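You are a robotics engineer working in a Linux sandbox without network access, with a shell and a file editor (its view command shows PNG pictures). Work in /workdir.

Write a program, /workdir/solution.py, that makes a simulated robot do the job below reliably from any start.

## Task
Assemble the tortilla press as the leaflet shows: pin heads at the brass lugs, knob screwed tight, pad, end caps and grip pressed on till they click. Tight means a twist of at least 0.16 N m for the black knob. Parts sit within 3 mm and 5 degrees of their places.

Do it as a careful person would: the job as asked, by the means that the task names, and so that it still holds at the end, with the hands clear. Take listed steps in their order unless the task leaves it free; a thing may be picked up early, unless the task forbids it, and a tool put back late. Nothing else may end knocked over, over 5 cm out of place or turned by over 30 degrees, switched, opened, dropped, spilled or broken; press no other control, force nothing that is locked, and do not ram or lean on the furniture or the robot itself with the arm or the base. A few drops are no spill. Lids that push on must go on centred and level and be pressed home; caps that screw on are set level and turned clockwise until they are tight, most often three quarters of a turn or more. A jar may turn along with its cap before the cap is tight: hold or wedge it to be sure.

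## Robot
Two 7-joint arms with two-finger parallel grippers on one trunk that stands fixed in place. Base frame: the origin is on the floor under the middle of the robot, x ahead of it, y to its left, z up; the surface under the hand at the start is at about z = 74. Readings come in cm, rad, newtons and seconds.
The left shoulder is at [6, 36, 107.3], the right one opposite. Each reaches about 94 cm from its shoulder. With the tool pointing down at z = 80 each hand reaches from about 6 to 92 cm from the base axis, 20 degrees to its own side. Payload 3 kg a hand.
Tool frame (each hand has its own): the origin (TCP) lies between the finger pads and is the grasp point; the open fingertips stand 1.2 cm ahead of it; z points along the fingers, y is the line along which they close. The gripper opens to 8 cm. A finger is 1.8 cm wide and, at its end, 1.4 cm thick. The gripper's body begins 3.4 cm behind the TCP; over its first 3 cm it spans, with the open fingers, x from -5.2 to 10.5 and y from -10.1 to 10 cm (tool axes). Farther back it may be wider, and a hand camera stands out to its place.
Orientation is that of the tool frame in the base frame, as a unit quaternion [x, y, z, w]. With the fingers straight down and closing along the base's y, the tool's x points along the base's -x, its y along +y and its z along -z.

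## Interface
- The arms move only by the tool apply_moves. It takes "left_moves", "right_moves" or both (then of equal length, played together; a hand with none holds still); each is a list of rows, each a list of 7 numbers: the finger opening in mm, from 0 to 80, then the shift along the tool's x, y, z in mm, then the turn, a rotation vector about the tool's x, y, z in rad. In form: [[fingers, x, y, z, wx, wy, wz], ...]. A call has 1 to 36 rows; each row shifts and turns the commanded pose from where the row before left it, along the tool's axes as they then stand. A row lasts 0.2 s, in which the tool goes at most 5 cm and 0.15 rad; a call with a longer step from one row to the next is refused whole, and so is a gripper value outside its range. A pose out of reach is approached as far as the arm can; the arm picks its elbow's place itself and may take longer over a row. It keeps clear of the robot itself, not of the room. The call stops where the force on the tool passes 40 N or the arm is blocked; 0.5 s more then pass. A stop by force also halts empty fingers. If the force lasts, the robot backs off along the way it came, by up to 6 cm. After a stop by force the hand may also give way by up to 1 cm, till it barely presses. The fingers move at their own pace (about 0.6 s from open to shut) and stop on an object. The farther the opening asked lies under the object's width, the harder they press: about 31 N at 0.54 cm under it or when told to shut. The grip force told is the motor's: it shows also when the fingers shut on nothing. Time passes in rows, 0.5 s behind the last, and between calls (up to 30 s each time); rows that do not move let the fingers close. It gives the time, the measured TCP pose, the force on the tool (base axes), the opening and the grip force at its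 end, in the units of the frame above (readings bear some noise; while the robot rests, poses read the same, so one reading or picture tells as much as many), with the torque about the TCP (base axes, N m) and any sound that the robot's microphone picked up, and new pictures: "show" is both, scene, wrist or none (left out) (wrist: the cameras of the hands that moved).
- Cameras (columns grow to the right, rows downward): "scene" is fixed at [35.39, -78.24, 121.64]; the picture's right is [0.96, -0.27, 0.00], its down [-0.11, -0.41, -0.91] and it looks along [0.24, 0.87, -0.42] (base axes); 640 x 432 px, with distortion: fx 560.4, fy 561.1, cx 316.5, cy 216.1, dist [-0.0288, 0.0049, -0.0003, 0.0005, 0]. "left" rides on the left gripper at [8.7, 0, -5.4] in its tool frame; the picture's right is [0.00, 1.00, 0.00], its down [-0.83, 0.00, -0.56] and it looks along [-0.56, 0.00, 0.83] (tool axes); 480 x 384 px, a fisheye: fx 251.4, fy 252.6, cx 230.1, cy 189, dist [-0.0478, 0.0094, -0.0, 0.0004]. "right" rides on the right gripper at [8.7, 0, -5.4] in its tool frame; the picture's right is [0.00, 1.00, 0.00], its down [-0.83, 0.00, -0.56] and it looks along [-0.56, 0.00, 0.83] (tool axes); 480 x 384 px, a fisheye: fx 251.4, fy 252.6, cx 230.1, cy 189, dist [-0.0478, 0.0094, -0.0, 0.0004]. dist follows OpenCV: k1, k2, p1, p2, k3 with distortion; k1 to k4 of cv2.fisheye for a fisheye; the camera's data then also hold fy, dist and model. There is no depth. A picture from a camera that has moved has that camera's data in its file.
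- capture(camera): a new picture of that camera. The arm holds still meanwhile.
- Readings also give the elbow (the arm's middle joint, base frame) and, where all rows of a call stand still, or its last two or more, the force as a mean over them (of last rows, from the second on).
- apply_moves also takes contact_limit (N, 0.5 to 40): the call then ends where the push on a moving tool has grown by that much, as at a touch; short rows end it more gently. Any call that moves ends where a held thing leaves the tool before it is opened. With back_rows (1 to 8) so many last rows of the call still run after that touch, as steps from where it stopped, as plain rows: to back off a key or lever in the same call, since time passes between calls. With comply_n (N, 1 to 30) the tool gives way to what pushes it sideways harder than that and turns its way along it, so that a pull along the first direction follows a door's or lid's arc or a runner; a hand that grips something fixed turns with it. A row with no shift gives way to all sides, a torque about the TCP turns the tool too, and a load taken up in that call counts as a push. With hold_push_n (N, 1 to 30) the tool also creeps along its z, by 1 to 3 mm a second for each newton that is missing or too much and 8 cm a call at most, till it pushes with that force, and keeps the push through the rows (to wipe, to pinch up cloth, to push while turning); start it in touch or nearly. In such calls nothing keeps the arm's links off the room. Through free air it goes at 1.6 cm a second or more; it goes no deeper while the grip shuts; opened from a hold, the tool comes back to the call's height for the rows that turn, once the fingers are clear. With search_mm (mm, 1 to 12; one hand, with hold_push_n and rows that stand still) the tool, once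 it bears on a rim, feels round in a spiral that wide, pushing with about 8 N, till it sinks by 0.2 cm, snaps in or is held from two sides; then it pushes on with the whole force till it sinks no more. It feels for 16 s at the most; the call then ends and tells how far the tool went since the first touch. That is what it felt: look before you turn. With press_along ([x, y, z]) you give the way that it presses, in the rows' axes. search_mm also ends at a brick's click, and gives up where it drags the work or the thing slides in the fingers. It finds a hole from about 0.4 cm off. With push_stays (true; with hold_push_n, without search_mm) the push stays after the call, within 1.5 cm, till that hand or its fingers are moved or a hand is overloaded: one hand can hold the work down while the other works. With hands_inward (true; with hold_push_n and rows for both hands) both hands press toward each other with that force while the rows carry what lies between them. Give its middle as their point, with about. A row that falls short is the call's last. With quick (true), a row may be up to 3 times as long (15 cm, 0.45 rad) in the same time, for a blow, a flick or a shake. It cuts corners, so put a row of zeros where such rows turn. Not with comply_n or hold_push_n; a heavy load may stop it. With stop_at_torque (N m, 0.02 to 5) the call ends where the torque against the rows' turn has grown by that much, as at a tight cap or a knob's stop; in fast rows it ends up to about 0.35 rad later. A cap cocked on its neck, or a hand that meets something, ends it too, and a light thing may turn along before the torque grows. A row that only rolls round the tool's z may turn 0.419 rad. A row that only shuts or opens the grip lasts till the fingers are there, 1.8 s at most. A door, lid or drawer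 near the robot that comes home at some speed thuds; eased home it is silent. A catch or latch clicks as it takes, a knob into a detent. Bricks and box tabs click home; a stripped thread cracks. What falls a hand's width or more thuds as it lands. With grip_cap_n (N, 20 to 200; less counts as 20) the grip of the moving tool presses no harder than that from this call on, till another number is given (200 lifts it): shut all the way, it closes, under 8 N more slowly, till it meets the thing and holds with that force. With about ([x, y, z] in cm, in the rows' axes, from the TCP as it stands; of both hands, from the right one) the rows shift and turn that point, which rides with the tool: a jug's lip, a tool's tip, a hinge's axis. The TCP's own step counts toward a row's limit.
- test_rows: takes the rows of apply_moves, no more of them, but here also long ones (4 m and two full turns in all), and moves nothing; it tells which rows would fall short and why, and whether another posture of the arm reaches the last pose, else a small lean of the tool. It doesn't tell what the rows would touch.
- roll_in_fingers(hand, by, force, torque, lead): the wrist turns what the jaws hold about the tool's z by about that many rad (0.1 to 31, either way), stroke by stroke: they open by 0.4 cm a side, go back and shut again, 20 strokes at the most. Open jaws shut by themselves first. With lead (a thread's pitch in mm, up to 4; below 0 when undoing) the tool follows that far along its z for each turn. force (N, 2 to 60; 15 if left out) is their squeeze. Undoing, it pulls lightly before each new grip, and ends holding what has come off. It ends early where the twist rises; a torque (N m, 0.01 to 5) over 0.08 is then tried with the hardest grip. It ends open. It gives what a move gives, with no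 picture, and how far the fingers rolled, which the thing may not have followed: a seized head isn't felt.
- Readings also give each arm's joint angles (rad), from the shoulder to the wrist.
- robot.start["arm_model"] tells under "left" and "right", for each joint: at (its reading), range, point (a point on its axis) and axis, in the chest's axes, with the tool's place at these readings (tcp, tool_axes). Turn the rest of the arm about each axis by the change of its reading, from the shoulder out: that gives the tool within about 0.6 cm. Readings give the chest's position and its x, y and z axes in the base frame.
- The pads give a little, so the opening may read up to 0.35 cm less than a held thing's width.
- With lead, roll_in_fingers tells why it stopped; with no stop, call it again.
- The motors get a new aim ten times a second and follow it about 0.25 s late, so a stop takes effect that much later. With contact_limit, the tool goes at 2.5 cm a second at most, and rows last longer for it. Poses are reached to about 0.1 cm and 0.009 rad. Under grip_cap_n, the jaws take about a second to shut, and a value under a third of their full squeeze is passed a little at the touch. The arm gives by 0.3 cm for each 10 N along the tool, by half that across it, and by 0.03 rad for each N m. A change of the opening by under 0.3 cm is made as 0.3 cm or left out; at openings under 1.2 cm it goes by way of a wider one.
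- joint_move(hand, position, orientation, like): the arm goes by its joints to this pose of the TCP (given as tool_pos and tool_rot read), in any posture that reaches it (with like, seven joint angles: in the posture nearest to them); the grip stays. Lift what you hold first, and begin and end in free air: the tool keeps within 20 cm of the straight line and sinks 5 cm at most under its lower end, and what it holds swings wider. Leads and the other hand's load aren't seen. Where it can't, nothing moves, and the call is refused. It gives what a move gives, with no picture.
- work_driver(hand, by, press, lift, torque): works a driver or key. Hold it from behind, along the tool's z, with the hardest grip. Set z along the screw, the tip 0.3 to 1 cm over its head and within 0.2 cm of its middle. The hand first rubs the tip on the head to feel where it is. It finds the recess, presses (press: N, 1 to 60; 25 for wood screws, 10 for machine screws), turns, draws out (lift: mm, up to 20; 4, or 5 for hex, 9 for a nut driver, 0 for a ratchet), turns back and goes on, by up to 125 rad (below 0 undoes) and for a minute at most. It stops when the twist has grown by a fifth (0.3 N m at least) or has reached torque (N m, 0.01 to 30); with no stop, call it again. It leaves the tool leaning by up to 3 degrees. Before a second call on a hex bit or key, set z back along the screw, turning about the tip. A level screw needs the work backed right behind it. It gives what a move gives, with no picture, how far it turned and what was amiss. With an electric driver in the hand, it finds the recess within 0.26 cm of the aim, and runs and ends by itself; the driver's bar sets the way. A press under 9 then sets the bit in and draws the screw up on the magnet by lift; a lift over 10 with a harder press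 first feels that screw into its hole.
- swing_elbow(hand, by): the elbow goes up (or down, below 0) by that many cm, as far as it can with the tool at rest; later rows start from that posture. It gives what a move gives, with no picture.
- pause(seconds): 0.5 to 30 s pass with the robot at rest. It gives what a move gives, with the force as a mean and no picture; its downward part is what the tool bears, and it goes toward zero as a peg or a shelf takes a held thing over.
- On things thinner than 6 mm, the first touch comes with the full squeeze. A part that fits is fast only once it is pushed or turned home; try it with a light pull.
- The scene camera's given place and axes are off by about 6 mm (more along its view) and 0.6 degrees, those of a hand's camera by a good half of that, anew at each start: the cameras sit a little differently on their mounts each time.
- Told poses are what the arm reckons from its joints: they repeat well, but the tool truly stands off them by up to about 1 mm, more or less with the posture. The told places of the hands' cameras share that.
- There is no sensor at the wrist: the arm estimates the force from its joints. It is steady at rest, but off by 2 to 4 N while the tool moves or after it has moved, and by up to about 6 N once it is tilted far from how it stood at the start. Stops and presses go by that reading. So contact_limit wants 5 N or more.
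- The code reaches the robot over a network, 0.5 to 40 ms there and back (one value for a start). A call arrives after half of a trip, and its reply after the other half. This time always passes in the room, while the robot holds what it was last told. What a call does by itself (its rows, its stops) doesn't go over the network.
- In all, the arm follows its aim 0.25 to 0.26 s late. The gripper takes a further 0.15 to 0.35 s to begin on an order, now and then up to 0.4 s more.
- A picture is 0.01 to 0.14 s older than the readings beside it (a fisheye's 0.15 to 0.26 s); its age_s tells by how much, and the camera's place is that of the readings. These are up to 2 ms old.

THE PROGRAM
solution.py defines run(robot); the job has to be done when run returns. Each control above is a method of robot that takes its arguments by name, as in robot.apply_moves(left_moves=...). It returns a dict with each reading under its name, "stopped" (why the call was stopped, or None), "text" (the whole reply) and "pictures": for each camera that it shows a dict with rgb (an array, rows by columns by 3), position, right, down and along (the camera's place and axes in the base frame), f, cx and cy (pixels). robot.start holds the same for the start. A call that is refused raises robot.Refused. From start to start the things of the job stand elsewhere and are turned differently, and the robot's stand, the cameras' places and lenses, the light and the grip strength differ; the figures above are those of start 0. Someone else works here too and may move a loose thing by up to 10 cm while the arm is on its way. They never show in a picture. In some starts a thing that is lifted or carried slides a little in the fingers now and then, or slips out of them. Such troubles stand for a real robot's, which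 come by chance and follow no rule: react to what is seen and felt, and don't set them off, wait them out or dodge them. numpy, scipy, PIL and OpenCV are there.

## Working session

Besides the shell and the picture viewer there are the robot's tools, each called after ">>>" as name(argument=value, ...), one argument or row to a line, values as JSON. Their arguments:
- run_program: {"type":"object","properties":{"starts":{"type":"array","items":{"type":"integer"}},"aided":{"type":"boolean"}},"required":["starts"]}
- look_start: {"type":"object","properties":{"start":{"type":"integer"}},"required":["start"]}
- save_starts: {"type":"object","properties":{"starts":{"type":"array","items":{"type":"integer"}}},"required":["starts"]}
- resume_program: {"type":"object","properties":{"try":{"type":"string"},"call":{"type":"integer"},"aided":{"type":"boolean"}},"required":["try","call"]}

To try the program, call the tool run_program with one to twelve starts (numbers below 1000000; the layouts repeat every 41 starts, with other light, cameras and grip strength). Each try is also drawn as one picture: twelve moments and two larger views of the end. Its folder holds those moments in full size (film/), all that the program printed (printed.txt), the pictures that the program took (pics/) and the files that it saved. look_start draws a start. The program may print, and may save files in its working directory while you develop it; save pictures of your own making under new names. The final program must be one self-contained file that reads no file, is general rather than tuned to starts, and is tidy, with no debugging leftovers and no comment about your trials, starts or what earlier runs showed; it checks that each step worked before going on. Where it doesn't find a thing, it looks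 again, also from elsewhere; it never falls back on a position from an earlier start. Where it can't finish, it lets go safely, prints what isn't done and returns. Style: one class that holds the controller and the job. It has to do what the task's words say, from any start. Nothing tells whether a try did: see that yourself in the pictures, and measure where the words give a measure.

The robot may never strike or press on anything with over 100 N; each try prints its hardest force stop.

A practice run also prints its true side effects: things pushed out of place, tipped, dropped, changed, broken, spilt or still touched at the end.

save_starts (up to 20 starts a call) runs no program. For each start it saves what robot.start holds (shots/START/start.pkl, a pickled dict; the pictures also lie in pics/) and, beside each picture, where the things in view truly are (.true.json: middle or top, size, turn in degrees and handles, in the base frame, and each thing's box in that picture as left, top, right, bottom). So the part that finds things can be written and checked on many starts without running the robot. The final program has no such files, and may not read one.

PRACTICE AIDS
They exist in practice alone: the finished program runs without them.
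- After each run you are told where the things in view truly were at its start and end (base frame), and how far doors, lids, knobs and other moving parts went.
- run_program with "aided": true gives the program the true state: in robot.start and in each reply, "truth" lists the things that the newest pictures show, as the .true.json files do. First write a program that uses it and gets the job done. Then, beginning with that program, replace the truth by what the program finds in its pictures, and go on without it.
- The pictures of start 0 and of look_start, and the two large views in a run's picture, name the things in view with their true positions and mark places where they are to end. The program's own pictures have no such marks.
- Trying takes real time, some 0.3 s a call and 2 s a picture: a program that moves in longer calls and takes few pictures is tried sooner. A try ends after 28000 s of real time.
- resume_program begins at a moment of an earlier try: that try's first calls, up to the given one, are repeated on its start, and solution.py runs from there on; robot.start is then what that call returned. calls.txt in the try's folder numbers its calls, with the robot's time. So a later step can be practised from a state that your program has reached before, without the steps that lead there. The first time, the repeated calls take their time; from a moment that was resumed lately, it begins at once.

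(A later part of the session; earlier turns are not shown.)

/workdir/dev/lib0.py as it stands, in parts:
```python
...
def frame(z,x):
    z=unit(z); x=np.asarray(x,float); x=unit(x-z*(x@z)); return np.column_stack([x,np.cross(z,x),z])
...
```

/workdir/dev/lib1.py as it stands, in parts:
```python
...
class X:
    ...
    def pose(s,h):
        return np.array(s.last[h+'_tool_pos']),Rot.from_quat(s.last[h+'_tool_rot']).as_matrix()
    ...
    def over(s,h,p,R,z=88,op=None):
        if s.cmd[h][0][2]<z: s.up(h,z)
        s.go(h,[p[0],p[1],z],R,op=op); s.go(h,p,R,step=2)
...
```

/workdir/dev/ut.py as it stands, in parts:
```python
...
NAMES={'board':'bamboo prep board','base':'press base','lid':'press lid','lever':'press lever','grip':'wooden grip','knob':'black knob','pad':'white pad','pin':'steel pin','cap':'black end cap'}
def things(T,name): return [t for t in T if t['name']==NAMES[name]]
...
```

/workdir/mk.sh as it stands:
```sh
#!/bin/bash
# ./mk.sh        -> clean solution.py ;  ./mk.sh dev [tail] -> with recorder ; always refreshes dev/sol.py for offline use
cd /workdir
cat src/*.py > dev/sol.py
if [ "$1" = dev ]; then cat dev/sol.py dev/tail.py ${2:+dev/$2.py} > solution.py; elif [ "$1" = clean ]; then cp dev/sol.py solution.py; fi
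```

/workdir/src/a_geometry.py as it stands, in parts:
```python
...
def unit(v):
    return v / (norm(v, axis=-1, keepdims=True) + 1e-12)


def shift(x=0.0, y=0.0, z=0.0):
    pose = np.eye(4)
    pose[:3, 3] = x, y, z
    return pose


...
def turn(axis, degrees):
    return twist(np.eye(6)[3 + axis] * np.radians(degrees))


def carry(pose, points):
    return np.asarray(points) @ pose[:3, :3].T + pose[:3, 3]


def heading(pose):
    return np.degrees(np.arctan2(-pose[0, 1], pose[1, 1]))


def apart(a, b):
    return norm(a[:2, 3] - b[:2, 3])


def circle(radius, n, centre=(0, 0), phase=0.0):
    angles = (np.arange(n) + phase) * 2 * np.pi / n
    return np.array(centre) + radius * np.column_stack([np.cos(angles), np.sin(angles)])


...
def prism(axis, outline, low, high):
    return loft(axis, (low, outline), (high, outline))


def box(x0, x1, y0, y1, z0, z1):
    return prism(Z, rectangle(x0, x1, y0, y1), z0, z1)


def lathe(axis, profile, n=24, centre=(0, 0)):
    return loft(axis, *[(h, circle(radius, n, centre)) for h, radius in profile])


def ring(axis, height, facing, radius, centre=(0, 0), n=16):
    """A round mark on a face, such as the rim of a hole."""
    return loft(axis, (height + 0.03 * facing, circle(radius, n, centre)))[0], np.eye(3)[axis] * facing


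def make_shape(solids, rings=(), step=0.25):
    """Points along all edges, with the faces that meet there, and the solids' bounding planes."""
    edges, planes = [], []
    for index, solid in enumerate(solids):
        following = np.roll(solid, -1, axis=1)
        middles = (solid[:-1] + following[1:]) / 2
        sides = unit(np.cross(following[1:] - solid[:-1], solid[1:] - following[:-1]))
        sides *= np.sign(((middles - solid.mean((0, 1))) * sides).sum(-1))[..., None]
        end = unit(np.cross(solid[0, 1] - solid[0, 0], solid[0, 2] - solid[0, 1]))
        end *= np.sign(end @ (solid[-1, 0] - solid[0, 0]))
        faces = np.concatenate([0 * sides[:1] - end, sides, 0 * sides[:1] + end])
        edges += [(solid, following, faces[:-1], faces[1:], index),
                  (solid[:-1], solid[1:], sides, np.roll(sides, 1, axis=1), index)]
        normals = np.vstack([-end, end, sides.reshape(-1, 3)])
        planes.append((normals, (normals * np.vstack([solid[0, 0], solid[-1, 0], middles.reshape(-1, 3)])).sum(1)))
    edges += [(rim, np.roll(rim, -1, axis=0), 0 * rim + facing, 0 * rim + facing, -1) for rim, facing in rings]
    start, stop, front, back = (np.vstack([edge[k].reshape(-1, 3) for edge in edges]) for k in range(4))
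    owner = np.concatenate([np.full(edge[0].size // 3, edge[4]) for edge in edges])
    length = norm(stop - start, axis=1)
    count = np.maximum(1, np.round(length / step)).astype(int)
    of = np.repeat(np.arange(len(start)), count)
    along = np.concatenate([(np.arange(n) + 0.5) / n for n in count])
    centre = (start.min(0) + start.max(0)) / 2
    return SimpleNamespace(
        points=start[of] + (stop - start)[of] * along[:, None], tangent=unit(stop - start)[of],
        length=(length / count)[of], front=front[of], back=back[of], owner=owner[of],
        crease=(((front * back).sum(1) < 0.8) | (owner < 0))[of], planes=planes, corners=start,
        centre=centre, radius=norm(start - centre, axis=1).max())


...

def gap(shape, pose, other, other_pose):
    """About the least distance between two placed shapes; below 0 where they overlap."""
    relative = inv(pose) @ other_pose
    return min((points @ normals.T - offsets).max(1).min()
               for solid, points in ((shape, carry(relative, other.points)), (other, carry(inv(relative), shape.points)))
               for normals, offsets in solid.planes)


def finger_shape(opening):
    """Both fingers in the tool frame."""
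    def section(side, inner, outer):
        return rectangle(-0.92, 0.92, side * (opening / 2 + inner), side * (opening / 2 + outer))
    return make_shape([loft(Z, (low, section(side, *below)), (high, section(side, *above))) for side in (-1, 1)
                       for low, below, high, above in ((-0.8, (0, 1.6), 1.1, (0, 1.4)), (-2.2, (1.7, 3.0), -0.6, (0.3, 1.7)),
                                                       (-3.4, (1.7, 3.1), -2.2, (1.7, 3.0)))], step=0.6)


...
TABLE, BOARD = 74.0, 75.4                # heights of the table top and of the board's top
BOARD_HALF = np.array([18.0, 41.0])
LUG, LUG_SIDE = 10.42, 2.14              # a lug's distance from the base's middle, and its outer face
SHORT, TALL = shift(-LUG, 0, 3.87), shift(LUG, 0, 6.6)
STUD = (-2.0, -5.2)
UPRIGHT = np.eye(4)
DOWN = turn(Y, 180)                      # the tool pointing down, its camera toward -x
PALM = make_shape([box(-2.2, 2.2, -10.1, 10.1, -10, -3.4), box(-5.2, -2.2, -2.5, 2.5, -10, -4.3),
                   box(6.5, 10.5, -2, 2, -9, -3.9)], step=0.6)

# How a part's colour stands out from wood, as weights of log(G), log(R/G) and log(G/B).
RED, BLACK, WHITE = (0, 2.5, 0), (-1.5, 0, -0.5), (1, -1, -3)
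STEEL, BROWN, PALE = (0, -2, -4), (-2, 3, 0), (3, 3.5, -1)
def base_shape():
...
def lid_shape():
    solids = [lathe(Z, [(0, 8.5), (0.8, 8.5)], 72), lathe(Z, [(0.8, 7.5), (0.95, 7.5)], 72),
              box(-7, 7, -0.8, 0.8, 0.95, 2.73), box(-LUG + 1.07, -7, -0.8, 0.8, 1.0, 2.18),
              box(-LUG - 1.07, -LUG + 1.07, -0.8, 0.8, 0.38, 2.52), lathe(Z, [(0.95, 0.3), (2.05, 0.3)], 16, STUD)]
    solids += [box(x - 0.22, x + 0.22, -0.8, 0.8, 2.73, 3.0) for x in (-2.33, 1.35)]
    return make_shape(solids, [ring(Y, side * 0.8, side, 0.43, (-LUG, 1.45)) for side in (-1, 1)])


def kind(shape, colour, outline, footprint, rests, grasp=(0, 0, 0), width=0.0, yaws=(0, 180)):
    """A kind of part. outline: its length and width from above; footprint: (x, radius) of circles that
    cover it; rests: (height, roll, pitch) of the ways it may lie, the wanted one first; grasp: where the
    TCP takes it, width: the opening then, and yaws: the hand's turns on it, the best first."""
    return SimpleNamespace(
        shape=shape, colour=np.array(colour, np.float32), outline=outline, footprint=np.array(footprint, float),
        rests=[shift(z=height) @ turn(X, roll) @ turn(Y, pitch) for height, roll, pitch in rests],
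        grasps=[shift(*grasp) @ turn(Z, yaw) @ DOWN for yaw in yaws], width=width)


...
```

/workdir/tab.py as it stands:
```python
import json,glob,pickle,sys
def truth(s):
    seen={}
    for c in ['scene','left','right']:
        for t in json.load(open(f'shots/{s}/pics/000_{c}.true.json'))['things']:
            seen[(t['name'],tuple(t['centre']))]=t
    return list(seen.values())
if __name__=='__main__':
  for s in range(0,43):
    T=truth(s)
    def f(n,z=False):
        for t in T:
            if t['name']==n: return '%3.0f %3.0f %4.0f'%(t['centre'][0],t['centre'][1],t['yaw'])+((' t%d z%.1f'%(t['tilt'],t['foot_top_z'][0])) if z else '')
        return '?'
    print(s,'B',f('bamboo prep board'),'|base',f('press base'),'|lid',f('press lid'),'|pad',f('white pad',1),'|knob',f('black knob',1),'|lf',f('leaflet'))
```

```bash
cd /workdir; cat runs/018_start35/log.txt | cut -c1-170 | head -50; ls runs/016_start38; cat runs/016_start38/log.txt | cut -c1-150 | tail -60
```

```text
press base [69.1, -8.7, 79.3] -89.0 0
bamboo prep board [67.1, -8.7, 75.5] -89.0 0
grip 0 4.29
lift at [58.66 -8.93 79.83] err [-0.02 -0.05 -0.27] F [0.1, -0.3, -7.9]
leg [ 67.1 -10.7] 1 F [3.2, 4.1, -7.5] T [-0.03, 0.15, 0.52] 4.32 [ 0.04  0.13 -0.1 ]
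press base [67.4, -10.3, 79.6] -87.0 1
leg [ 67.1 -10.7] 61 F [2.5, -2.9, -4.8] T [-0.17, 0.02, -0.43] 4.64 [ 0.16 -0.25  0.04]
press base [69.0, -12.0, 79.6] -40.0 1
leg [ 62.1 -10.7] 61 F [2.4, 0.9, -5.9] T [-0.05, -0.12, -0.37] 4.67 [0.18 0.01 0.06]
press base [64.7, -12.0, 79.4] -44.0 1
leg [65.1 -8.7] 19 F [-4.1, 3.5, -4.7] T [-0.49, -0.11, 0.54] 4.35 [-0.05  0.09  0.05]
press base [65.1, -8.0, 79.3] -68.0 0
leg [ 67.1 -10.7] 19 F [-5.3, 3.1, -3.7] T [0.1, -0.12, 0.78] 4.42 [-0.1   0.14  0.03]
press base [66.8, -9.7, 79.3] -66.0 0
    >> stopped in row 17 (right hand): the held thing left the tool; the commanded pose is now the measured one
leg [ 62.1 -10.7] 85 F [-1.0, -0.9, -1.0] T [-0.02, -0.06, -0.37] 1.98 [ 0.27 -0.13  0.14]
press base [66.8, -11.3, 79.3] -37.0 0
down at [ 61.46 -21.21  80.24] err [ 0.27 -0.13  1.04] F [-8.4, -2.9, 19.4]
grip 70 6.94
press base [66.8, -11.3, 79.3] -37.0 0
calls.txt
cap_on6.pkl
cap_on6.png
film
film.png
lev.pkl
lev.png
lever_done.pkl
lever_done.png
log.txt
look.pkl
look.png
pics
pin_done6.pkl
pin_done6.png
pre_cap.pkl
pre_cap.png
pre_pin.pkl
pre_pin.png
pre_rip.pkl
pre_rip.png
pre_ver.pkl
pre_ver.png
printed.txt
solution.py
sq6.pkl
sq6.png
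sq_done6.pkl
sq_done6.png
sq_pre6.pkl
sq_pre6.png
tmp.pkl
tmp.png
wig at [61.35 -6.04 83.87] err [-0.03 -0.01  0.09] F [-2.6, -1.5, 3.8]
wig at [61.3  -6.27 83.86] err [-0.08  0.06  0.08] F [-1.4, 0.6, 2.9]
wig at [61.32 -6.46 83.7 ] err [-0.06 -0.03 -0.08] F [0.0, 1.8, -0.3]
wig at [61.38 -6.31 83.76] err [ 0.   -0.08 -0.02] F [-0.2, -2.7, 0.5]
    >> stopped in row 5 (right hand): the force on the tool changed by as much as was asked; the commanded pose now l
lever at [61.41 -6.28 82.99] err [ 0.03 -0.05  0.49] F [-0.2, -2.0, -1.8]
grip 24 2.37
== lever_done
press lever [58.8, -6.3, 82.0] -89.0 90
grip 0 1.69
servo steel pin [-0.03  0.01  0.  ]
pin at [ 69.37 -13.12  82.12] err [-0.02  0.1   0.12] F [-1.3, -0.8, -1.0]
pin at [ 69.32 -11.66  82.11] err [-0.05  0.06  0.11] F [0.1, -1.1, -0.8]
pin at [69.32 -9.44 82.1 ] err [-0.01 -0.02  0.1 ] F [-2.0, -3.4, -0.9]
grip 23 2.29
== pin_done6
steel pin [69.2, -6.1, 81.9] -178.0 90
press lid [57.2, -6.2, 79.3] -88.0 0
press base [58.8, -6.3, 79.3] -89.0 0
grip 0 1.77
servo black end cap [-0.02  0.05  0.  ]
cap at [69.22 -2.85 82.55] err [-0.07  0.11  0.15] F [-0.1, 1.2, 1.2]
grip 23 2.26
== cap_on6
black end cap [69.1, -3.1, 81.9] -179.0 90
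steel pin [69.2, -6.3, 81.9] -179.0 90
sq at [69.23 -6.08 82.06] err [-0.09 -0.01  0.18] F [-0.7, 0.1, -0.1]
== sq_pre6
    >> heard: snap
grip 0 7.35
== sq6
grip 80 8.0
== sq_done6
black end cap [69.1, -3.2, 81.9] -180.0 90
steel pin [69.2, -6.2, 81.9] -179.0 90
grip 0 2.56
== lev
press lever [58.6, -6.3, 82.0] -89.0 90
servo wooden grip [-0.05  0.08  0.  ]
clock: 545.5
left_tool_pos: [59.22, 5.58, 96.59]
left_tool_rot: [0.873, -0.488, -0.002, 0.001]
left_contact_force: [-0.5, 1.2, 1.5]
left_ft_torque: [-0.25, -0.07, 0.06]
left_opening: 3.01
left_finger_force: 0.0
left_joint angles: [1.63, 0.89, -1.36, 1.869, 0.939, 1.229, 2.073]
left_elbow: [12.5, 9.91, 125.8]
left hand out of reach, approached as far as the arm can: row 18 (row 18: the arm would meet the other arm; short by 1.7 cm and 0.122 rad)
right_tool_pos: [45.03, -6.5, 82.45]
right_tool_rot: [-0.011, 1.0, 0.001, 0.001]
right_contact_force: [0.1, 0.8, 0.7]
right_ft_torque: [0.0, 0.07, -0.11]
right_opening: 2.56
right_finger_force: 26.0
right_joint angles: [1.557, 0.469, -0.829, 2.388, 0.716, 0.534, 0.122]
right_elbow: [12.3, -16.79, 132.91]
left joints allow a turn about the tool's z of: [6.109, 0.0]
chest position: [-0.01, 0.01, 107.29]
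chest axes: [[1.0, -0.0001, 0.0], [0.0001, 1.0, 0.0], [0.0, 0.0, 1.0]]
```

```bash
cd /workdir; python3 - <<'EOF'
s=open('/workdir/src/a_geometry.py').read()
# drop gap() and PALM; batch-aware heading; keep solids in shapes
a=s.index('def gap(shape'); b=s.index('def finger_shape')
s=s[:a]+s[b:]
a=s.index('PALM = '); b=s.index('# How a part')
s=s[:a]+'\n'+s[b:]
s=s.replace("""    return np.degrees(np.arctan2(-pose[0, 1], pose[1, 1]))""","""    return np.degrees(np.arctan2(-pose[..., 0, 1], pose[..., 1, 1]))""")
s=s.replace("""    return np.asarray(points) @ pose[:3, :3].T + pose[:3, 3]
""","""    \"\"\"Points of a frame in its parent's; a stack of poses gives a stack of point sets.\"\"\"
    return np.asarray(points) @ pose[..., :3, :3].swapaxes(-1, -2) + (pose[:3, 3] if pose.ndim == 2 else pose[..., None, :3, 3])
""")
s=s.replace("planes=planes, corners=start,","planes=planes, solids=solids, corners=start,")
a=s.index('def kind(shape')
s=s[:a]+'''def kind(shape, colour, outline, posts, rests, grasp=(0, 0, 0), width=0.0, yaws=(0, 180), even=False):
    """A kind of part. outline: its length and width from above; posts: (x, y, radius, top) of upright
    cylinders that hold it; rests: (height, roll, pitch) of the ways it may lie, the wanted one first;
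    grasp: where the TCP takes it, width: the opening then, and yaws: the hand's turns on it, the best
    first; even: whether it is the same for all those turns."""
    return SimpleNamespace(
        shape=shape, colour=np.array(colour, np.float32), outline=outline, posts=np.array(posts, float), width=width,
        rests=[shift(z=height) @ turn(X, roll) @ turn(Y, pitch) for height, roll, pitch in rests], even=even,
        grasps=np.array([shift(*grasp) @ turn(Z, yaw) @ DOWN for yaw in yaws]))


KINDS = {
    "board": kind(make_shape([box(-18, 18, -41, 41, -1.4, 0)], step=1.0), PALE, (82, 36), [], [(0, 0, 0)]),
    "base": kind(base_shape(), STEEL, (16, 16),
                 [(0, 0, 8.5, 2.4)] + [(x, y, 1.7, z + 1.2) for x, _, z in (SHORT[:3, 3], TALL[:3, 3]) for y in (-1, 1)],
                 [(0, 0, 0)]),
    "lid": kind(lid_shape(), RED, (16, 16), [(0, 0, 8.5, 1)] + [(x, 0, 1.3, 3) for x in np.linspace(-LUG, 6, 6)],
                [(0, 0, 0)], (-0.6, 0, 2.3), 1.6),
    "pin": kind(make_shape([lathe(X, [(-1.1, 0.9), (0, 0.9)]), lathe(X, [(0, 0.38), (5.3, 0.38), (5.8, 0.17)])]),
                STEEL, (7.4, 1.2), [(-0.5, 0, 1.1, 0.9), (2, 0, 0.8, 0.4), (4.8, 0, 1, 0.4)],
                [(1.6, 0, 0), (0.9, 0, 5.6), (1.1, 0, -90)], (-0.95, 0, 0.4), 1.7),
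    "cap": kind(make_shape([prism(X, circle(0.924, 6), -0.9, 0.9)], [ring(X, 0.9, 1, 0.4)], 0.15),
                BLACK, (2.1, 2.1), [(0, 0, 1.3, 0.8)], [(0.8, 0, 0), (0.9, 0, 90), (0.9, 0, -90)],
                (-0.15, 0, 0.55), 1.72, (180, 0)),
    "pad": kind(make_shape([box(-1.5, 1.5, -1.15, 1.15, 1.25, 1.8), box(-1.5, 1.5, -1.15, -0.85, 0, 1.25),
                            box(-1.5, 1.5, 0.85, 1.15, 0, 1.25)], step=0.2),
                WHITE, (3, 3), [(0, 0, 1.9, 1.8)], [(0, 0, 0), (1.15, 90, 0), (1.8, 180, 0), (1.5, 0, 90)],
                (0, 0, 1.7), 2.25, even=True),
    "knob": kind(make_shape([lathe(Z, [(0.7, 1.57), (2.55, 1.57), (2.8, 1.35)]), lathe(Z, [(0, 1.0), (0.7, 1.0)])],
                            [ring(Z, 0, -1, 0.35)]),
                 BLACK, (3.4, 3.4), [(0, 0, 1.7, 2.8)], [(0, 0, 0), (1.57, 90, 0), (2.8, 180, 0)],
                 (0, 0, 2.0), 3.17, range(0, 360, 45), even=True),
    "lever": kind(make_shape([box(-7.4, 11.4, -0.8, 0.8, -0.8, 0.8), lathe(X, [(-11.4, 0.3), (-11, 0.55), (-7.4, 0.55)])],
                             [ring(Y, side * 0.8, side, 0.43, (LUG, 0)) for side in (-1, 1)]),
                  STEEL, (23, 1.8), [(x, 0, 1.3, 0.8) for x in np.linspace(-LUG, LUG, 9)], [(0.8, 0, 0)],
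                  (3.0, 0, 0.55), 1.58),
    "grip": kind(make_shape([prism(X, circle(1.407, 8, phase=0.5), -4.25, 4.25)], [ring(X, 4.25, 1, 0.6)]),
                 BROWN, (8.8, 2.8), [(x, 0, 1.8, 1.3) for x in (-3, 0, 3)], [(1.3, 0, 0), (4.25, 0, 90), (4.25, 0, -90)],
                 (0.5, 0, 0.3), 2.57),
}
CRADLE = np.array([(1.0, 0, 1.2, 0.2), (4.3, 0, 1.2, 0.2)])     # the posts on which a pin waits


def step(name, host, seat, way, entry, joint):
    """A step of the leaflet: the part goes along way, in its own axes, to the seat on its host. It first meets
    the host entry cm before that; joint is that place. seat and joint are in the base's frame."""
    return SimpleNamespace(name=name, kind=KINDS[name], host=host, seat=seat, way=np.array(way), entry=entry, joint=joint)


def hinge(lug):
    return [step("pin", "base", lug @ shift(y=-LUG_SIDE) @ turn(Z, 90), AHEAD, 5.8, lug),
            step("cap", "base", lug @ shift(y=3.51) @ turn(Z, -90), AHEAD, 1.05, lug)]


AHEAD, BELOW = (1, 0, 0), (0, 0, -1)
LID, LEVER = shift(z=2.4), shift(z=6.6)
STEPS = [step("lid", "base", LID, BELOW, 2.3, SHORT),
         *hinge(SHORT),
         step("pad", "lid", LID @ shift(-0.5, 0, 1.48), BELOW, 1.55, LID @ shift(-0.5, 0, 2.7)),
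         step("knob", "lid", LID @ shift(*STUD, 1.45), BELOW, 0.6, LID @ shift(*STUD, 2)),
         step("lever", "base", LEVER, BELOW, 2.0, TALL),
         *hinge(TALL),
         step("grip", "lever", LEVER @ shift(-11.65), AHEAD, 4.0, LEVER @ shift(-11.4))]
BACKSTOP = shift(LUG + 2.25, 0, 6.0)     # where a second hand stands behind the tall lugs
'''
open('/workdir/src/a_geometry.py','w').write(s)
EOF
cat > src/c_planning.py <<'EOF'


# ---------------------------------------------------------------- reach and room

SIDE = {"left": 1, "right": -1}
OTHER = {"left": "right", "right": "left"}
SHOULDER = {hand: np.array([6.0, 36.0 * side, 107.3]) for hand, side in SIDE.items()}
PARK = {hand: shift(38, 36 * side, 103) @ DOWN for hand, side in SIDE.items()}
FLIPS = np.array([DOWN, turn(Z, 180) @ DOWN])
TOO_HARD = 10.0                          # the effort of a pose that can't be had


def arm_line(hand, tools):
    """From the shoulder to the wrist."""
    return tools[..., :3, 3] - 21 * tools[..., :3, 2] - SHOULDER[hand]


def bearing(hand, tools):
    line = arm_line(hand, tools)
    return np.degrees(np.arctan2(line[..., 1], line[..., 0]))


def wrist_roll(hand, tools):
    """The last joint's turn from the middle of its range."""
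    return (heading(tools) - bearing(hand, tools) + 45 * SIDE[hand] + 180) % 360 - 180


def berth(hand, tools, others):
    """How far the other hand stays from this arm, seen from above; below 0 where they cross."""
    own, other = tools[..., :2, 3] - SHOULDER[hand][:2], others[..., :2, 3] - SHOULDER[hand][:2]
    way = unit(own)
    aside = SIDE[hand] * (way[..., 1] * other[..., 0] - way[..., 0] * other[..., 1])
    beyond = ((other - own) * way).sum(-1)
    return np.where(beyond > 0, np.hypot(aside, beyond), aside)


def hand_balls(opening):
    """(x, y, z, radius) of balls that stand for the gripper, its camera and its fingers."""
    return np.array([(0, y, -5.9, 2.5) for y in np.linspace(-7.6, 7.6, 5)] + [(-3, 0, -6.6, 2.4), (8.4, 0, -6.3, 2.4)]
                    + [(0, side * (opening / 2 + out), z, 1.1) for side in (-1, 1) for out, z in ((0.7, 0.1), (2.2, -2.2))])


def price(*strains):
    """Turns strains, 0 at ease and 1 at a limit, into an effort."""
    strain = np.max(np.broadcast_arrays(0, *strains), axis=0)
    return np.where(strain > 1, TOO_HARD + 2 * strain, strain ** 2)


def effort(hand, tools, board, others=None):
    """How near tool poses come to the arm's limits, to the other arm and to the leaflet, which leans away
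    behind the board."""
    others = PARK[OTHER[hand]] if others is None else others
    reach = norm(arm_line(hand, tools), axis=-1)
    between = np.minimum(berth(hand, tools, others), berth(OTHER[hand], others, tools))
    balls = carry(inv(board) @ tools, hand_balls(0)[:7, :3])
    overhang = (balls[..., X] - 0.45 * balls[..., Z]).max(-1) - BOARD_HALF[X]
    return price((reach - 72) / 7, (38 - reach) / 8, (np.abs(wrist_roll(hand, tools)) - 120) / 32,
                 (19 - between) / 5, (overhang + 2) / 2.5)


def posts_at(posts, pose):
    """Posts in the parent frame of a pose; the pose may be tipped over."""
    tops = carry(pose, posts[:, [0, 1, 3]])[:, Z] + posts[:, 2] * norm(pose[Z, :2])
    return np.column_stack([carry(pose, posts[:, [0, 1, 3]] * [1, 1, 0.5])[:, :2], posts[:, 2], tops])


def crowding(tools, opening, posts):
    """The effort of keeping the hand clear of posts."""
    balls = hand_balls(opening)
    centres, gaps = carry(tools, balls[:, :3]), np.inf
    for x, y, radius, top in posts:
        aside = np.hypot(centres[..., X] - x, centres[..., Y] - y) - radius
        gaps = np.minimum(gaps, np.maximum(aside, centres[..., Z] - top))
    return price((1.3 - (gaps - balls[:, 3]).min(-1)) / 1.0)


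def elbow_room(own, poses, posts):
    """The least gap, seen from above, between a part's posts at these poses and other posts."""
    centres, gaps = carry(poses, own[:, :3] * [1, 1, 0]), np.inf
    for x, y, radius, _ in posts:
        gaps = np.minimum(gaps, np.hypot(centres[..., X] - x, centres[..., Y] - y) - radius)
    return (gaps - own[:, 2]).min(-1)


def inset(board, points):
    """How far points lie inside the board's edge."""
    return (BOARD_HALF - np.abs(carry(inv(board), points)[..., :2])).min(-1)


def taking(kind, poses, board, posts, frames=UPRIGHT):
    """The efforts [..., hand, grasp] of picking a part up at these poses. The posts are given in frames."""
    tools = poses[..., None, :, :] @ kind.grasps
    cramped = crowding(inv(frames)[..., None, :, :] @ tools, kind.width + 1.6, posts)
    return np.stack([effort(hand, tools, board) + cramped for hand in SIDE], -2)


def seating(step, presses, board):
    """The efforts [..., hand, grasp] of doing a step on the press at these poses."""
    ends = [presses[..., None, :, :] @ (step.seat @ shift(*-step.way * back) @ step.kind.grasps) for back in (0, step.entry + 1.5)]
    efforts = []
    for hand in SIDE:
        efforts.append(np.maximum(*(effort(hand, tools, board) for tools in ends)))
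        if step.name == "grip":
            stops = presses[..., None, :, :] @ (BACKSTOP @ FLIPS)
            efforts[-1] += effort(OTHER[hand], stops, board, ends[0][..., :1, :, :]).min(-1, keepdims=True)
    return np.stack(efforts, -2) + (0 if step.kind.even else np.array([0, 0.3]))


def pairing(kind, take, seat):
    """The efforts [..., hand, grasp] of taking a part and seating it with that same hold."""
    return take + (seat.min(-1, keepdims=True) if kind.even else seat)


def job_effort(presses, board, loose):
    """The effort of all steps with the base at these poses; a part may be put down on the way and taken anew."""
    own = np.vstack([KINDS["base"].posts] + [posts_at(step.kind.posts, step.seat) for step in STEPS if step.way[Z]])
    total, waiting = 0.0, list(loose)
    for step in STEPS:
        seat = seating(step, presses, board)
        part = next((part for part in waiting if part.name == step.name), None)
        if part is None:
            total += seat.min((-1, -2))
            continue
        waiting = [other for other in waiting if other is not part]
        take = taking(step.kind, level(part.pose), board, own, presses)
        handover = 4.0 if step.name == "lid" else 1.2
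        total += np.minimum(pairing(step.kind, take, seat).min((-1, -2)), take.min((-1, -2)) + seat.min((-1, -2)) + handover)
    return total


def plan_drag(press, board, loose, posts):
    """The best way to move the base, if any is worth it: a hand lifts one pair of lugs a little, swings the base
    about the far foot, pulls or pushes it along and swings it again. Gives the hand, its grasp and the poses."""
    angles, lengths, own = np.arange(7) * 15, np.arange(9) * 2.0, KINDS["base"].posts
    pulls = np.array([[shift(sign * length) for length in lengths] for sign in (1, -1)])
    least, plan = job_effort(press, board, loose), None
    for lug in (SHORT, TALL):
        foot = shift(-lug[X, 3])
        swings = np.array([[foot @ turn(Z, sign * angle) @ inv(foot) for angle in angles] for sign in (1, -1)])
        poses = press @ swings[:, :, None, None, None, None] @ pulls[:, :, None, None] @ swings
        _, first, _, pull, _, second = np.indices(poses.shape[:-2])
        footing, room = inset(board, (poses @ foot)[..., :3, 3]), elbow_room(own, poses, posts)
        barred = (room < min(2.0, room.flat[0] - 0.1)) | (footing < np.where(first + second, 1.0, min(1.0, footing.flat[0])))
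        standing = ~barred & (inset(board, carry(poses, [(-LUG, 0, 0), (LUG, 0, 0)])).min(-1) > 1.5)
        totals = np.full(barred.shape, np.inf)
        totals[standing] = job_effort(poses[standing], board, loose) + (1.5 + 0.08 * (first + pull + second))[standing]
        for hand, grasp in product(SIDE, shift(lug[X, 3], 0, min(lug[Z, 3], 6.0)) @ FLIPS):
            efforts = effort(hand, poses @ grasp, board) + TOO_HARD * barred
            worst = np.maximum(np.maximum(np.maximum.accumulate(efforts[:, :, :1, :1, :1, :1], 1),
                                          np.maximum.accumulate(efforts[..., :1, :1], 3)), np.maximum.accumulate(efforts, 5))
            costs = np.where(worst < TOO_HARD, totals + worst, np.inf)
            if costs.min() < least:
                a, i, b, j, c, k = np.unravel_index(costs.argmin(), costs.shape)
                least, plan = costs.min(), (hand, grasp, [*poses[a, :i, 0, 0, 0, 0], *poses[a, i, b, :j, 0, 0],
                                                          *poses[a, i, b, j, c, :k + 1]])
    return plan
EOF
python3 - <<'EOF'
s=open('/workdir/src/a_geometry.py').read()
s=s.replace('''def apart(a, b):''','''def level(pose):
    return shift(*pose[:3, 3]) @ turn(Z, heading(pose))


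def apart(a, b):''')
open('/workdir/src/a_geometry.py','w').write(s)
EOF
./mk.sh lib
cat >> dev/ut.py <<'EOF'
def true_pose(name,t):
    K=KINDS[name]; P=turn(Z,t['yaw']+90); c=carry(P,K.shape.centre); P=shift(*(np.array(t['centre'])-c))@P
    if name in('base','board','lid'): P[2,3]=BOARD
    return P
def true_world(s):
    T=truth(s); w={n:[true_pose(n,t) for t in things(T,n)] for n in NAMES}
    loose=[SimpleNamespace(name=n,kind=KINDS[n],pose=p) for n in w if n not in('board','base') for p in w[n]]
    return w['board'][0],w['base'][0],loose
EOF
cat > dev/t4.py <<'EOF'
from ut import *
for s in range(int(sys.argv[1]),int(sys.argv[2])):
    board,press,loose=true_world(s); t0=time.time()
    posts=np.vstack([posts_at(p.kind.posts,p.pose) for p in loose])
    line='%2d B(%.0f,%.0f) (%.0f,%.0f,%4.0f) e%5.1f'%(s,*board[:2,3],*press[:2,3],heading(press),job_effort(press,board,loose))
    for k in range(4):
        p=plan_drag(press,board,loose,posts)
        if p is None: break
        press=p[2][-1]; line+=' -> %s%s n%d (%.0f,%.0f,%4.0f) e%4.1f'%(p[0][0],'T' if p[1][0,3]>0 else 'S',len(p[2]),*press[:2,3],heading(press),job_effort(press,board,loose))
    w=list(loose); d=''
    own=np.vstack([KINDS["base"].posts] + [posts_at(st.kind.posts, st.seat) for st in STEPS if st.way[Z]])
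    for st in STEPS:
        part=next(p for p in w if p.name==st.name); w=[o for o in w if o is not part]
        take=taking(st.kind,part.pose,board,own,press); seat=seating(st,press,board); pr=pairing(st.kind,take,seat)
        h,g=np.unravel_index(pr.argmin(),pr.shape)
        d+=' '+('LR'[h]+('' if st.kind.even else str(g)) if pr.min()<10 else ('rel' if take.min()+seat.min()<10 else 'BAD'+st.name))
    print(line,'|',d,'%.0fs'%(time.time()-t0),flush=True)
EOF
cd dev; export OMP_NUM_THREADS=1 OPENBLAS_NUM_THREADS=1; python3 t4.py 0 20 > /tmp/a.txt & python3 t4.py 20 41 > /tmp/b.txt; wait; cat /tmp/a.txt /tmp/b.txt
```

```text
 0 B(66,5) (71,4,-177) e 68.2 -> lT n8 (59,0,-162) e 4.3 -> lS n2 (58,3,-147) e 2.6 |  L0 R1 R0 L L R0 L0 R0 rel 1s
 1 B(67,7) (74,6, 168) e 47.2 -> lT n11 (60,14, 138) e 1.6 |  L1 L0 R1 L L R0 L0 R0 R0 0s
 2 B(71,10) (59,7,  89) e 30.6 -> lT n6 (64,10,  74) e 5.2 |  L1 R1 R0 L L R0 rel rel R0 0s
 3 B(61,-6) (63,-6,   1) e 41.3 -> lS n5 (58,-9,  16) e 2.1 |  L0 R1 R0 L L R0 R1 R0 R0 0s
 4 B(66,7) (68,7,  -1) e 44.3 -> lS n5 (62,4,  14) e 4.9 -> lT n4 (58,8,  44) e 2.7 |  L0 R1 R0 L L R0 rel R0 R0 1s
 5 B(66,-5) (71,-2,-159) e 42.8 -> lT n11 (58,-6,-144) e 2.3 |  L0 R1 R0 L L R0 R1 R0 rel 0s
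 6 B(65,-7) (70,-7, -14) e 44.5 -> lS n6 (62,-10,   1) e15.7 -> rT n5 (64,-5,  31) e 3.5 -> rS n6 (60,-9,  31) e 1.3 |  L0 R1 R0 L L R0 R1 R0 R0 1s
 7 B(51,-13) (43,-11,  81) e  1.4 |  R0 R1 R0 L L R0 R1 R0 R0 0s
 8 B(66,-7) (73,-6, -13) e 56.4 -> rS n9 (61,-12,  17) e14.1 -> rT n2 (60,-9,  32) e 1.0 |  L0 R1 R0 L R R0 R1 R0 R0 0s
 9 B(55,8) (57,8,  -1) e 29.9 -> lT n7 (48,11,  29) e 3.1 -> lS n2 (50,9,  44) e 1.5 |  L1 R1 R0 L L R0 R1 R0 R0 1s
10 B(66,-3) (68,-3,  -0) e 55.0 -> lS n6 (60,-6,  15) e 2.8 |  L1 R1 R0 L L R0 R1 R0 R0 0s
11 B(57,8) (60,10,   7) e 18.4 -> lT n9 (48,11,  52) e 1.3 |  L0 L0 R0 L L R0 R1 R0 R0 1s
12 B(67,-1) (61,-0, -10) e  5.2 |  L0 rel R0 L L R0 rel R0 rel 0s
13 B(61,-4) (55,-5, -20) e 20.6 -> rT n4 (55,3,  25) e 2.4 |  L1 R1 R0 L L R0 R0 R0 R0 0s
14 B(66,5) (68,6,   1) e 44.1 -> lS n10 (60,3,  31) e 2.1 |  L0 R1 R0 L L R0 R1 R0 R0 1s
15 B(70,12) (73,16, -87) e 37.3 -> lT n5 (65,17,-132) e 3.6 |  L0 L0 L0 L L R0 L0 R0 rel 1s
16 B(51,-8) (55,-3, -84) e 19.5 -> rT n2 (58,-2, -69) e 2.6 |  L0 R1 R0 L L R0 R1 R0 rel 1s
17 B(66,5) (68,5,  -0) e 43.6 -> rS n13 (57,1,  45) e 1.0 |  L0 R1 R0 L L R0 R1 R0 R0 1s
18 B(57,5) (57,10,-167) e 14.4 -> lS n4 (55,5, 163) e 0.8 |  L1 L0 L0 L L R0 L0 R1 R0 1s
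19 B(60,-3) (64,-2, -11) e 31.0 -> lS n8 (58,7, -41) e 2.2 |  L0 L0 R0 L L R0 L0 R0 rel 1s
20 B(72,4) (80,1, 178) e115.9 -> lT n14 (72,11, 103) e20.3 -> lS n8 (61,5,  58) e 3.0 |  L0 R1 R0 L L R0 L0 R0 R0 1s
21 B(61,-1) (65,2, 180) e 29.2 -> lT n8 (58,2, 165) e 1.3 |  L0 L0 R1 L L R0 L0 R1 R0 1s
22 B(65,-4) (74,-6, 168) e 75.3 -> lT n10 (60,-8,-162) e15.1 -> rS n3 (58,-7,-147) e 2.4 |  L0 R1 R0 L L R0 R1 R0 rel 1s
23 B(61,-2) (63,-2,   1) e 29.6 -> lS n9 (57,-5,  31) e 0.9 |  L0 R1 R0 L L R0 R1 R0 R0 0s
24 B(60,9) (66,12, 130) e 28.2 -> lS n6 (59,17, 115) e 1.2 |  L1 L0 L0 L L R0 L0 R0 R0 1s
25 B(65,6) (67,6,  -0) e 43.3 -> rS n13 (56,2,  45) e 1.0 |  L0 R1 R0 L L R0 R1 R0 R0 0s
26 B(62,4) (64,2, 177) e 42.2 -> lT n6 (64,9, 132) e 1.9 |  L1 L0 R1 L L R0 L0 R0 R0 0s
27 B(60,-3) (62,-3,  -0) e 29.0 -> rT n7 (53,4,  45) e 0.7 |  L0 L0 R0 L L R0 R1 R0 R0 1s
28 B(62,0) (64,0,  -2) e 31.0 -> lS n6 (56,-4,  13) e 3.8 -> rT n3 (57,-1,  28) e 1.3 |  L0 R1 R0 L L R0 R1 R0 R0 1s
29 B(60,1) (56,-0,-168) e  2.6 |  L1 L0 R1 L L R0 L0 R1 rel 0s
30 B(56,6) (53,7,-176) e 13.3 -> lS n3 (55,4, 169) e 0.9 |  L0 L0 L0 L L R0 L0 R1 R0 1s
31 B(66,-6) (68,-6,  -0) e 42.1 -> lS n6 (60,-8,  15) e 2.7 -> rT n3 (57,-4,  45) e 0.8 |  L0 R1 R0 L L R0 R1 R0 R0 1s
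32 B(50,-3) (59,-5, 176) e 60.8 -> lT n10 (55,5, 116) e 2.2 |  L1 R1 L0 L L R0 L0 R0 R0 0s
33 B(67,-5) (73,-1,-110) e 35.9 -> rT n9 (60,-6,-140) e 2.5 |  L0 R1 R0 L L R1 R1 R0 rel 1s
34 B(57,12) (54,11,  13) e 15.6 -> lT n5 (49,13,  43) e 1.6 |  L0 L0 R0 L L R0 R1 R0 R0 1s
35 B(67,-9) (69,-9,   1) e 43.5 -> rS n13 (59,-13,  46) e 1.4 |  L0 R1 R0 L L R0 R1 R0 R0 0s
36 B(66,4) (58,2,  -9) e 19.8 -> lT n4 (59,7,  21) e 4.4 -> lS n6 (58,1,  36) e 1.4 |  L0 R1 R0 L L R0 R1 R0 R0 0s
37 B(56,3) (61,7,-170) e 40.9 -> lS n4 (60,13,-140) e 2.2 |  L0 L0 L0 L L R0 L0 R0 rel 0s
38 B(57,-6) (59,-6,   1) e 42.3 -> rT n6 (60,1,  46) e 1.8 |  L1 R1 R0 L L R0 R1 R0 R0 0s
39 B(67,9) (62,6,  -6) e 33.0 -> lT n4 (60,13,  39) e 4.4 -> lS n6 (57,5,  54) e 2.3 |  L1 R1 R0 L L R0 R1 R0 R0 1s
40 B(67,14) (70,15, -88) e 27.7 -> lT n4 (65,15,-118) e 2.9 |  L1 L0 L0 L L R1 R1 R0 rel 1s
```

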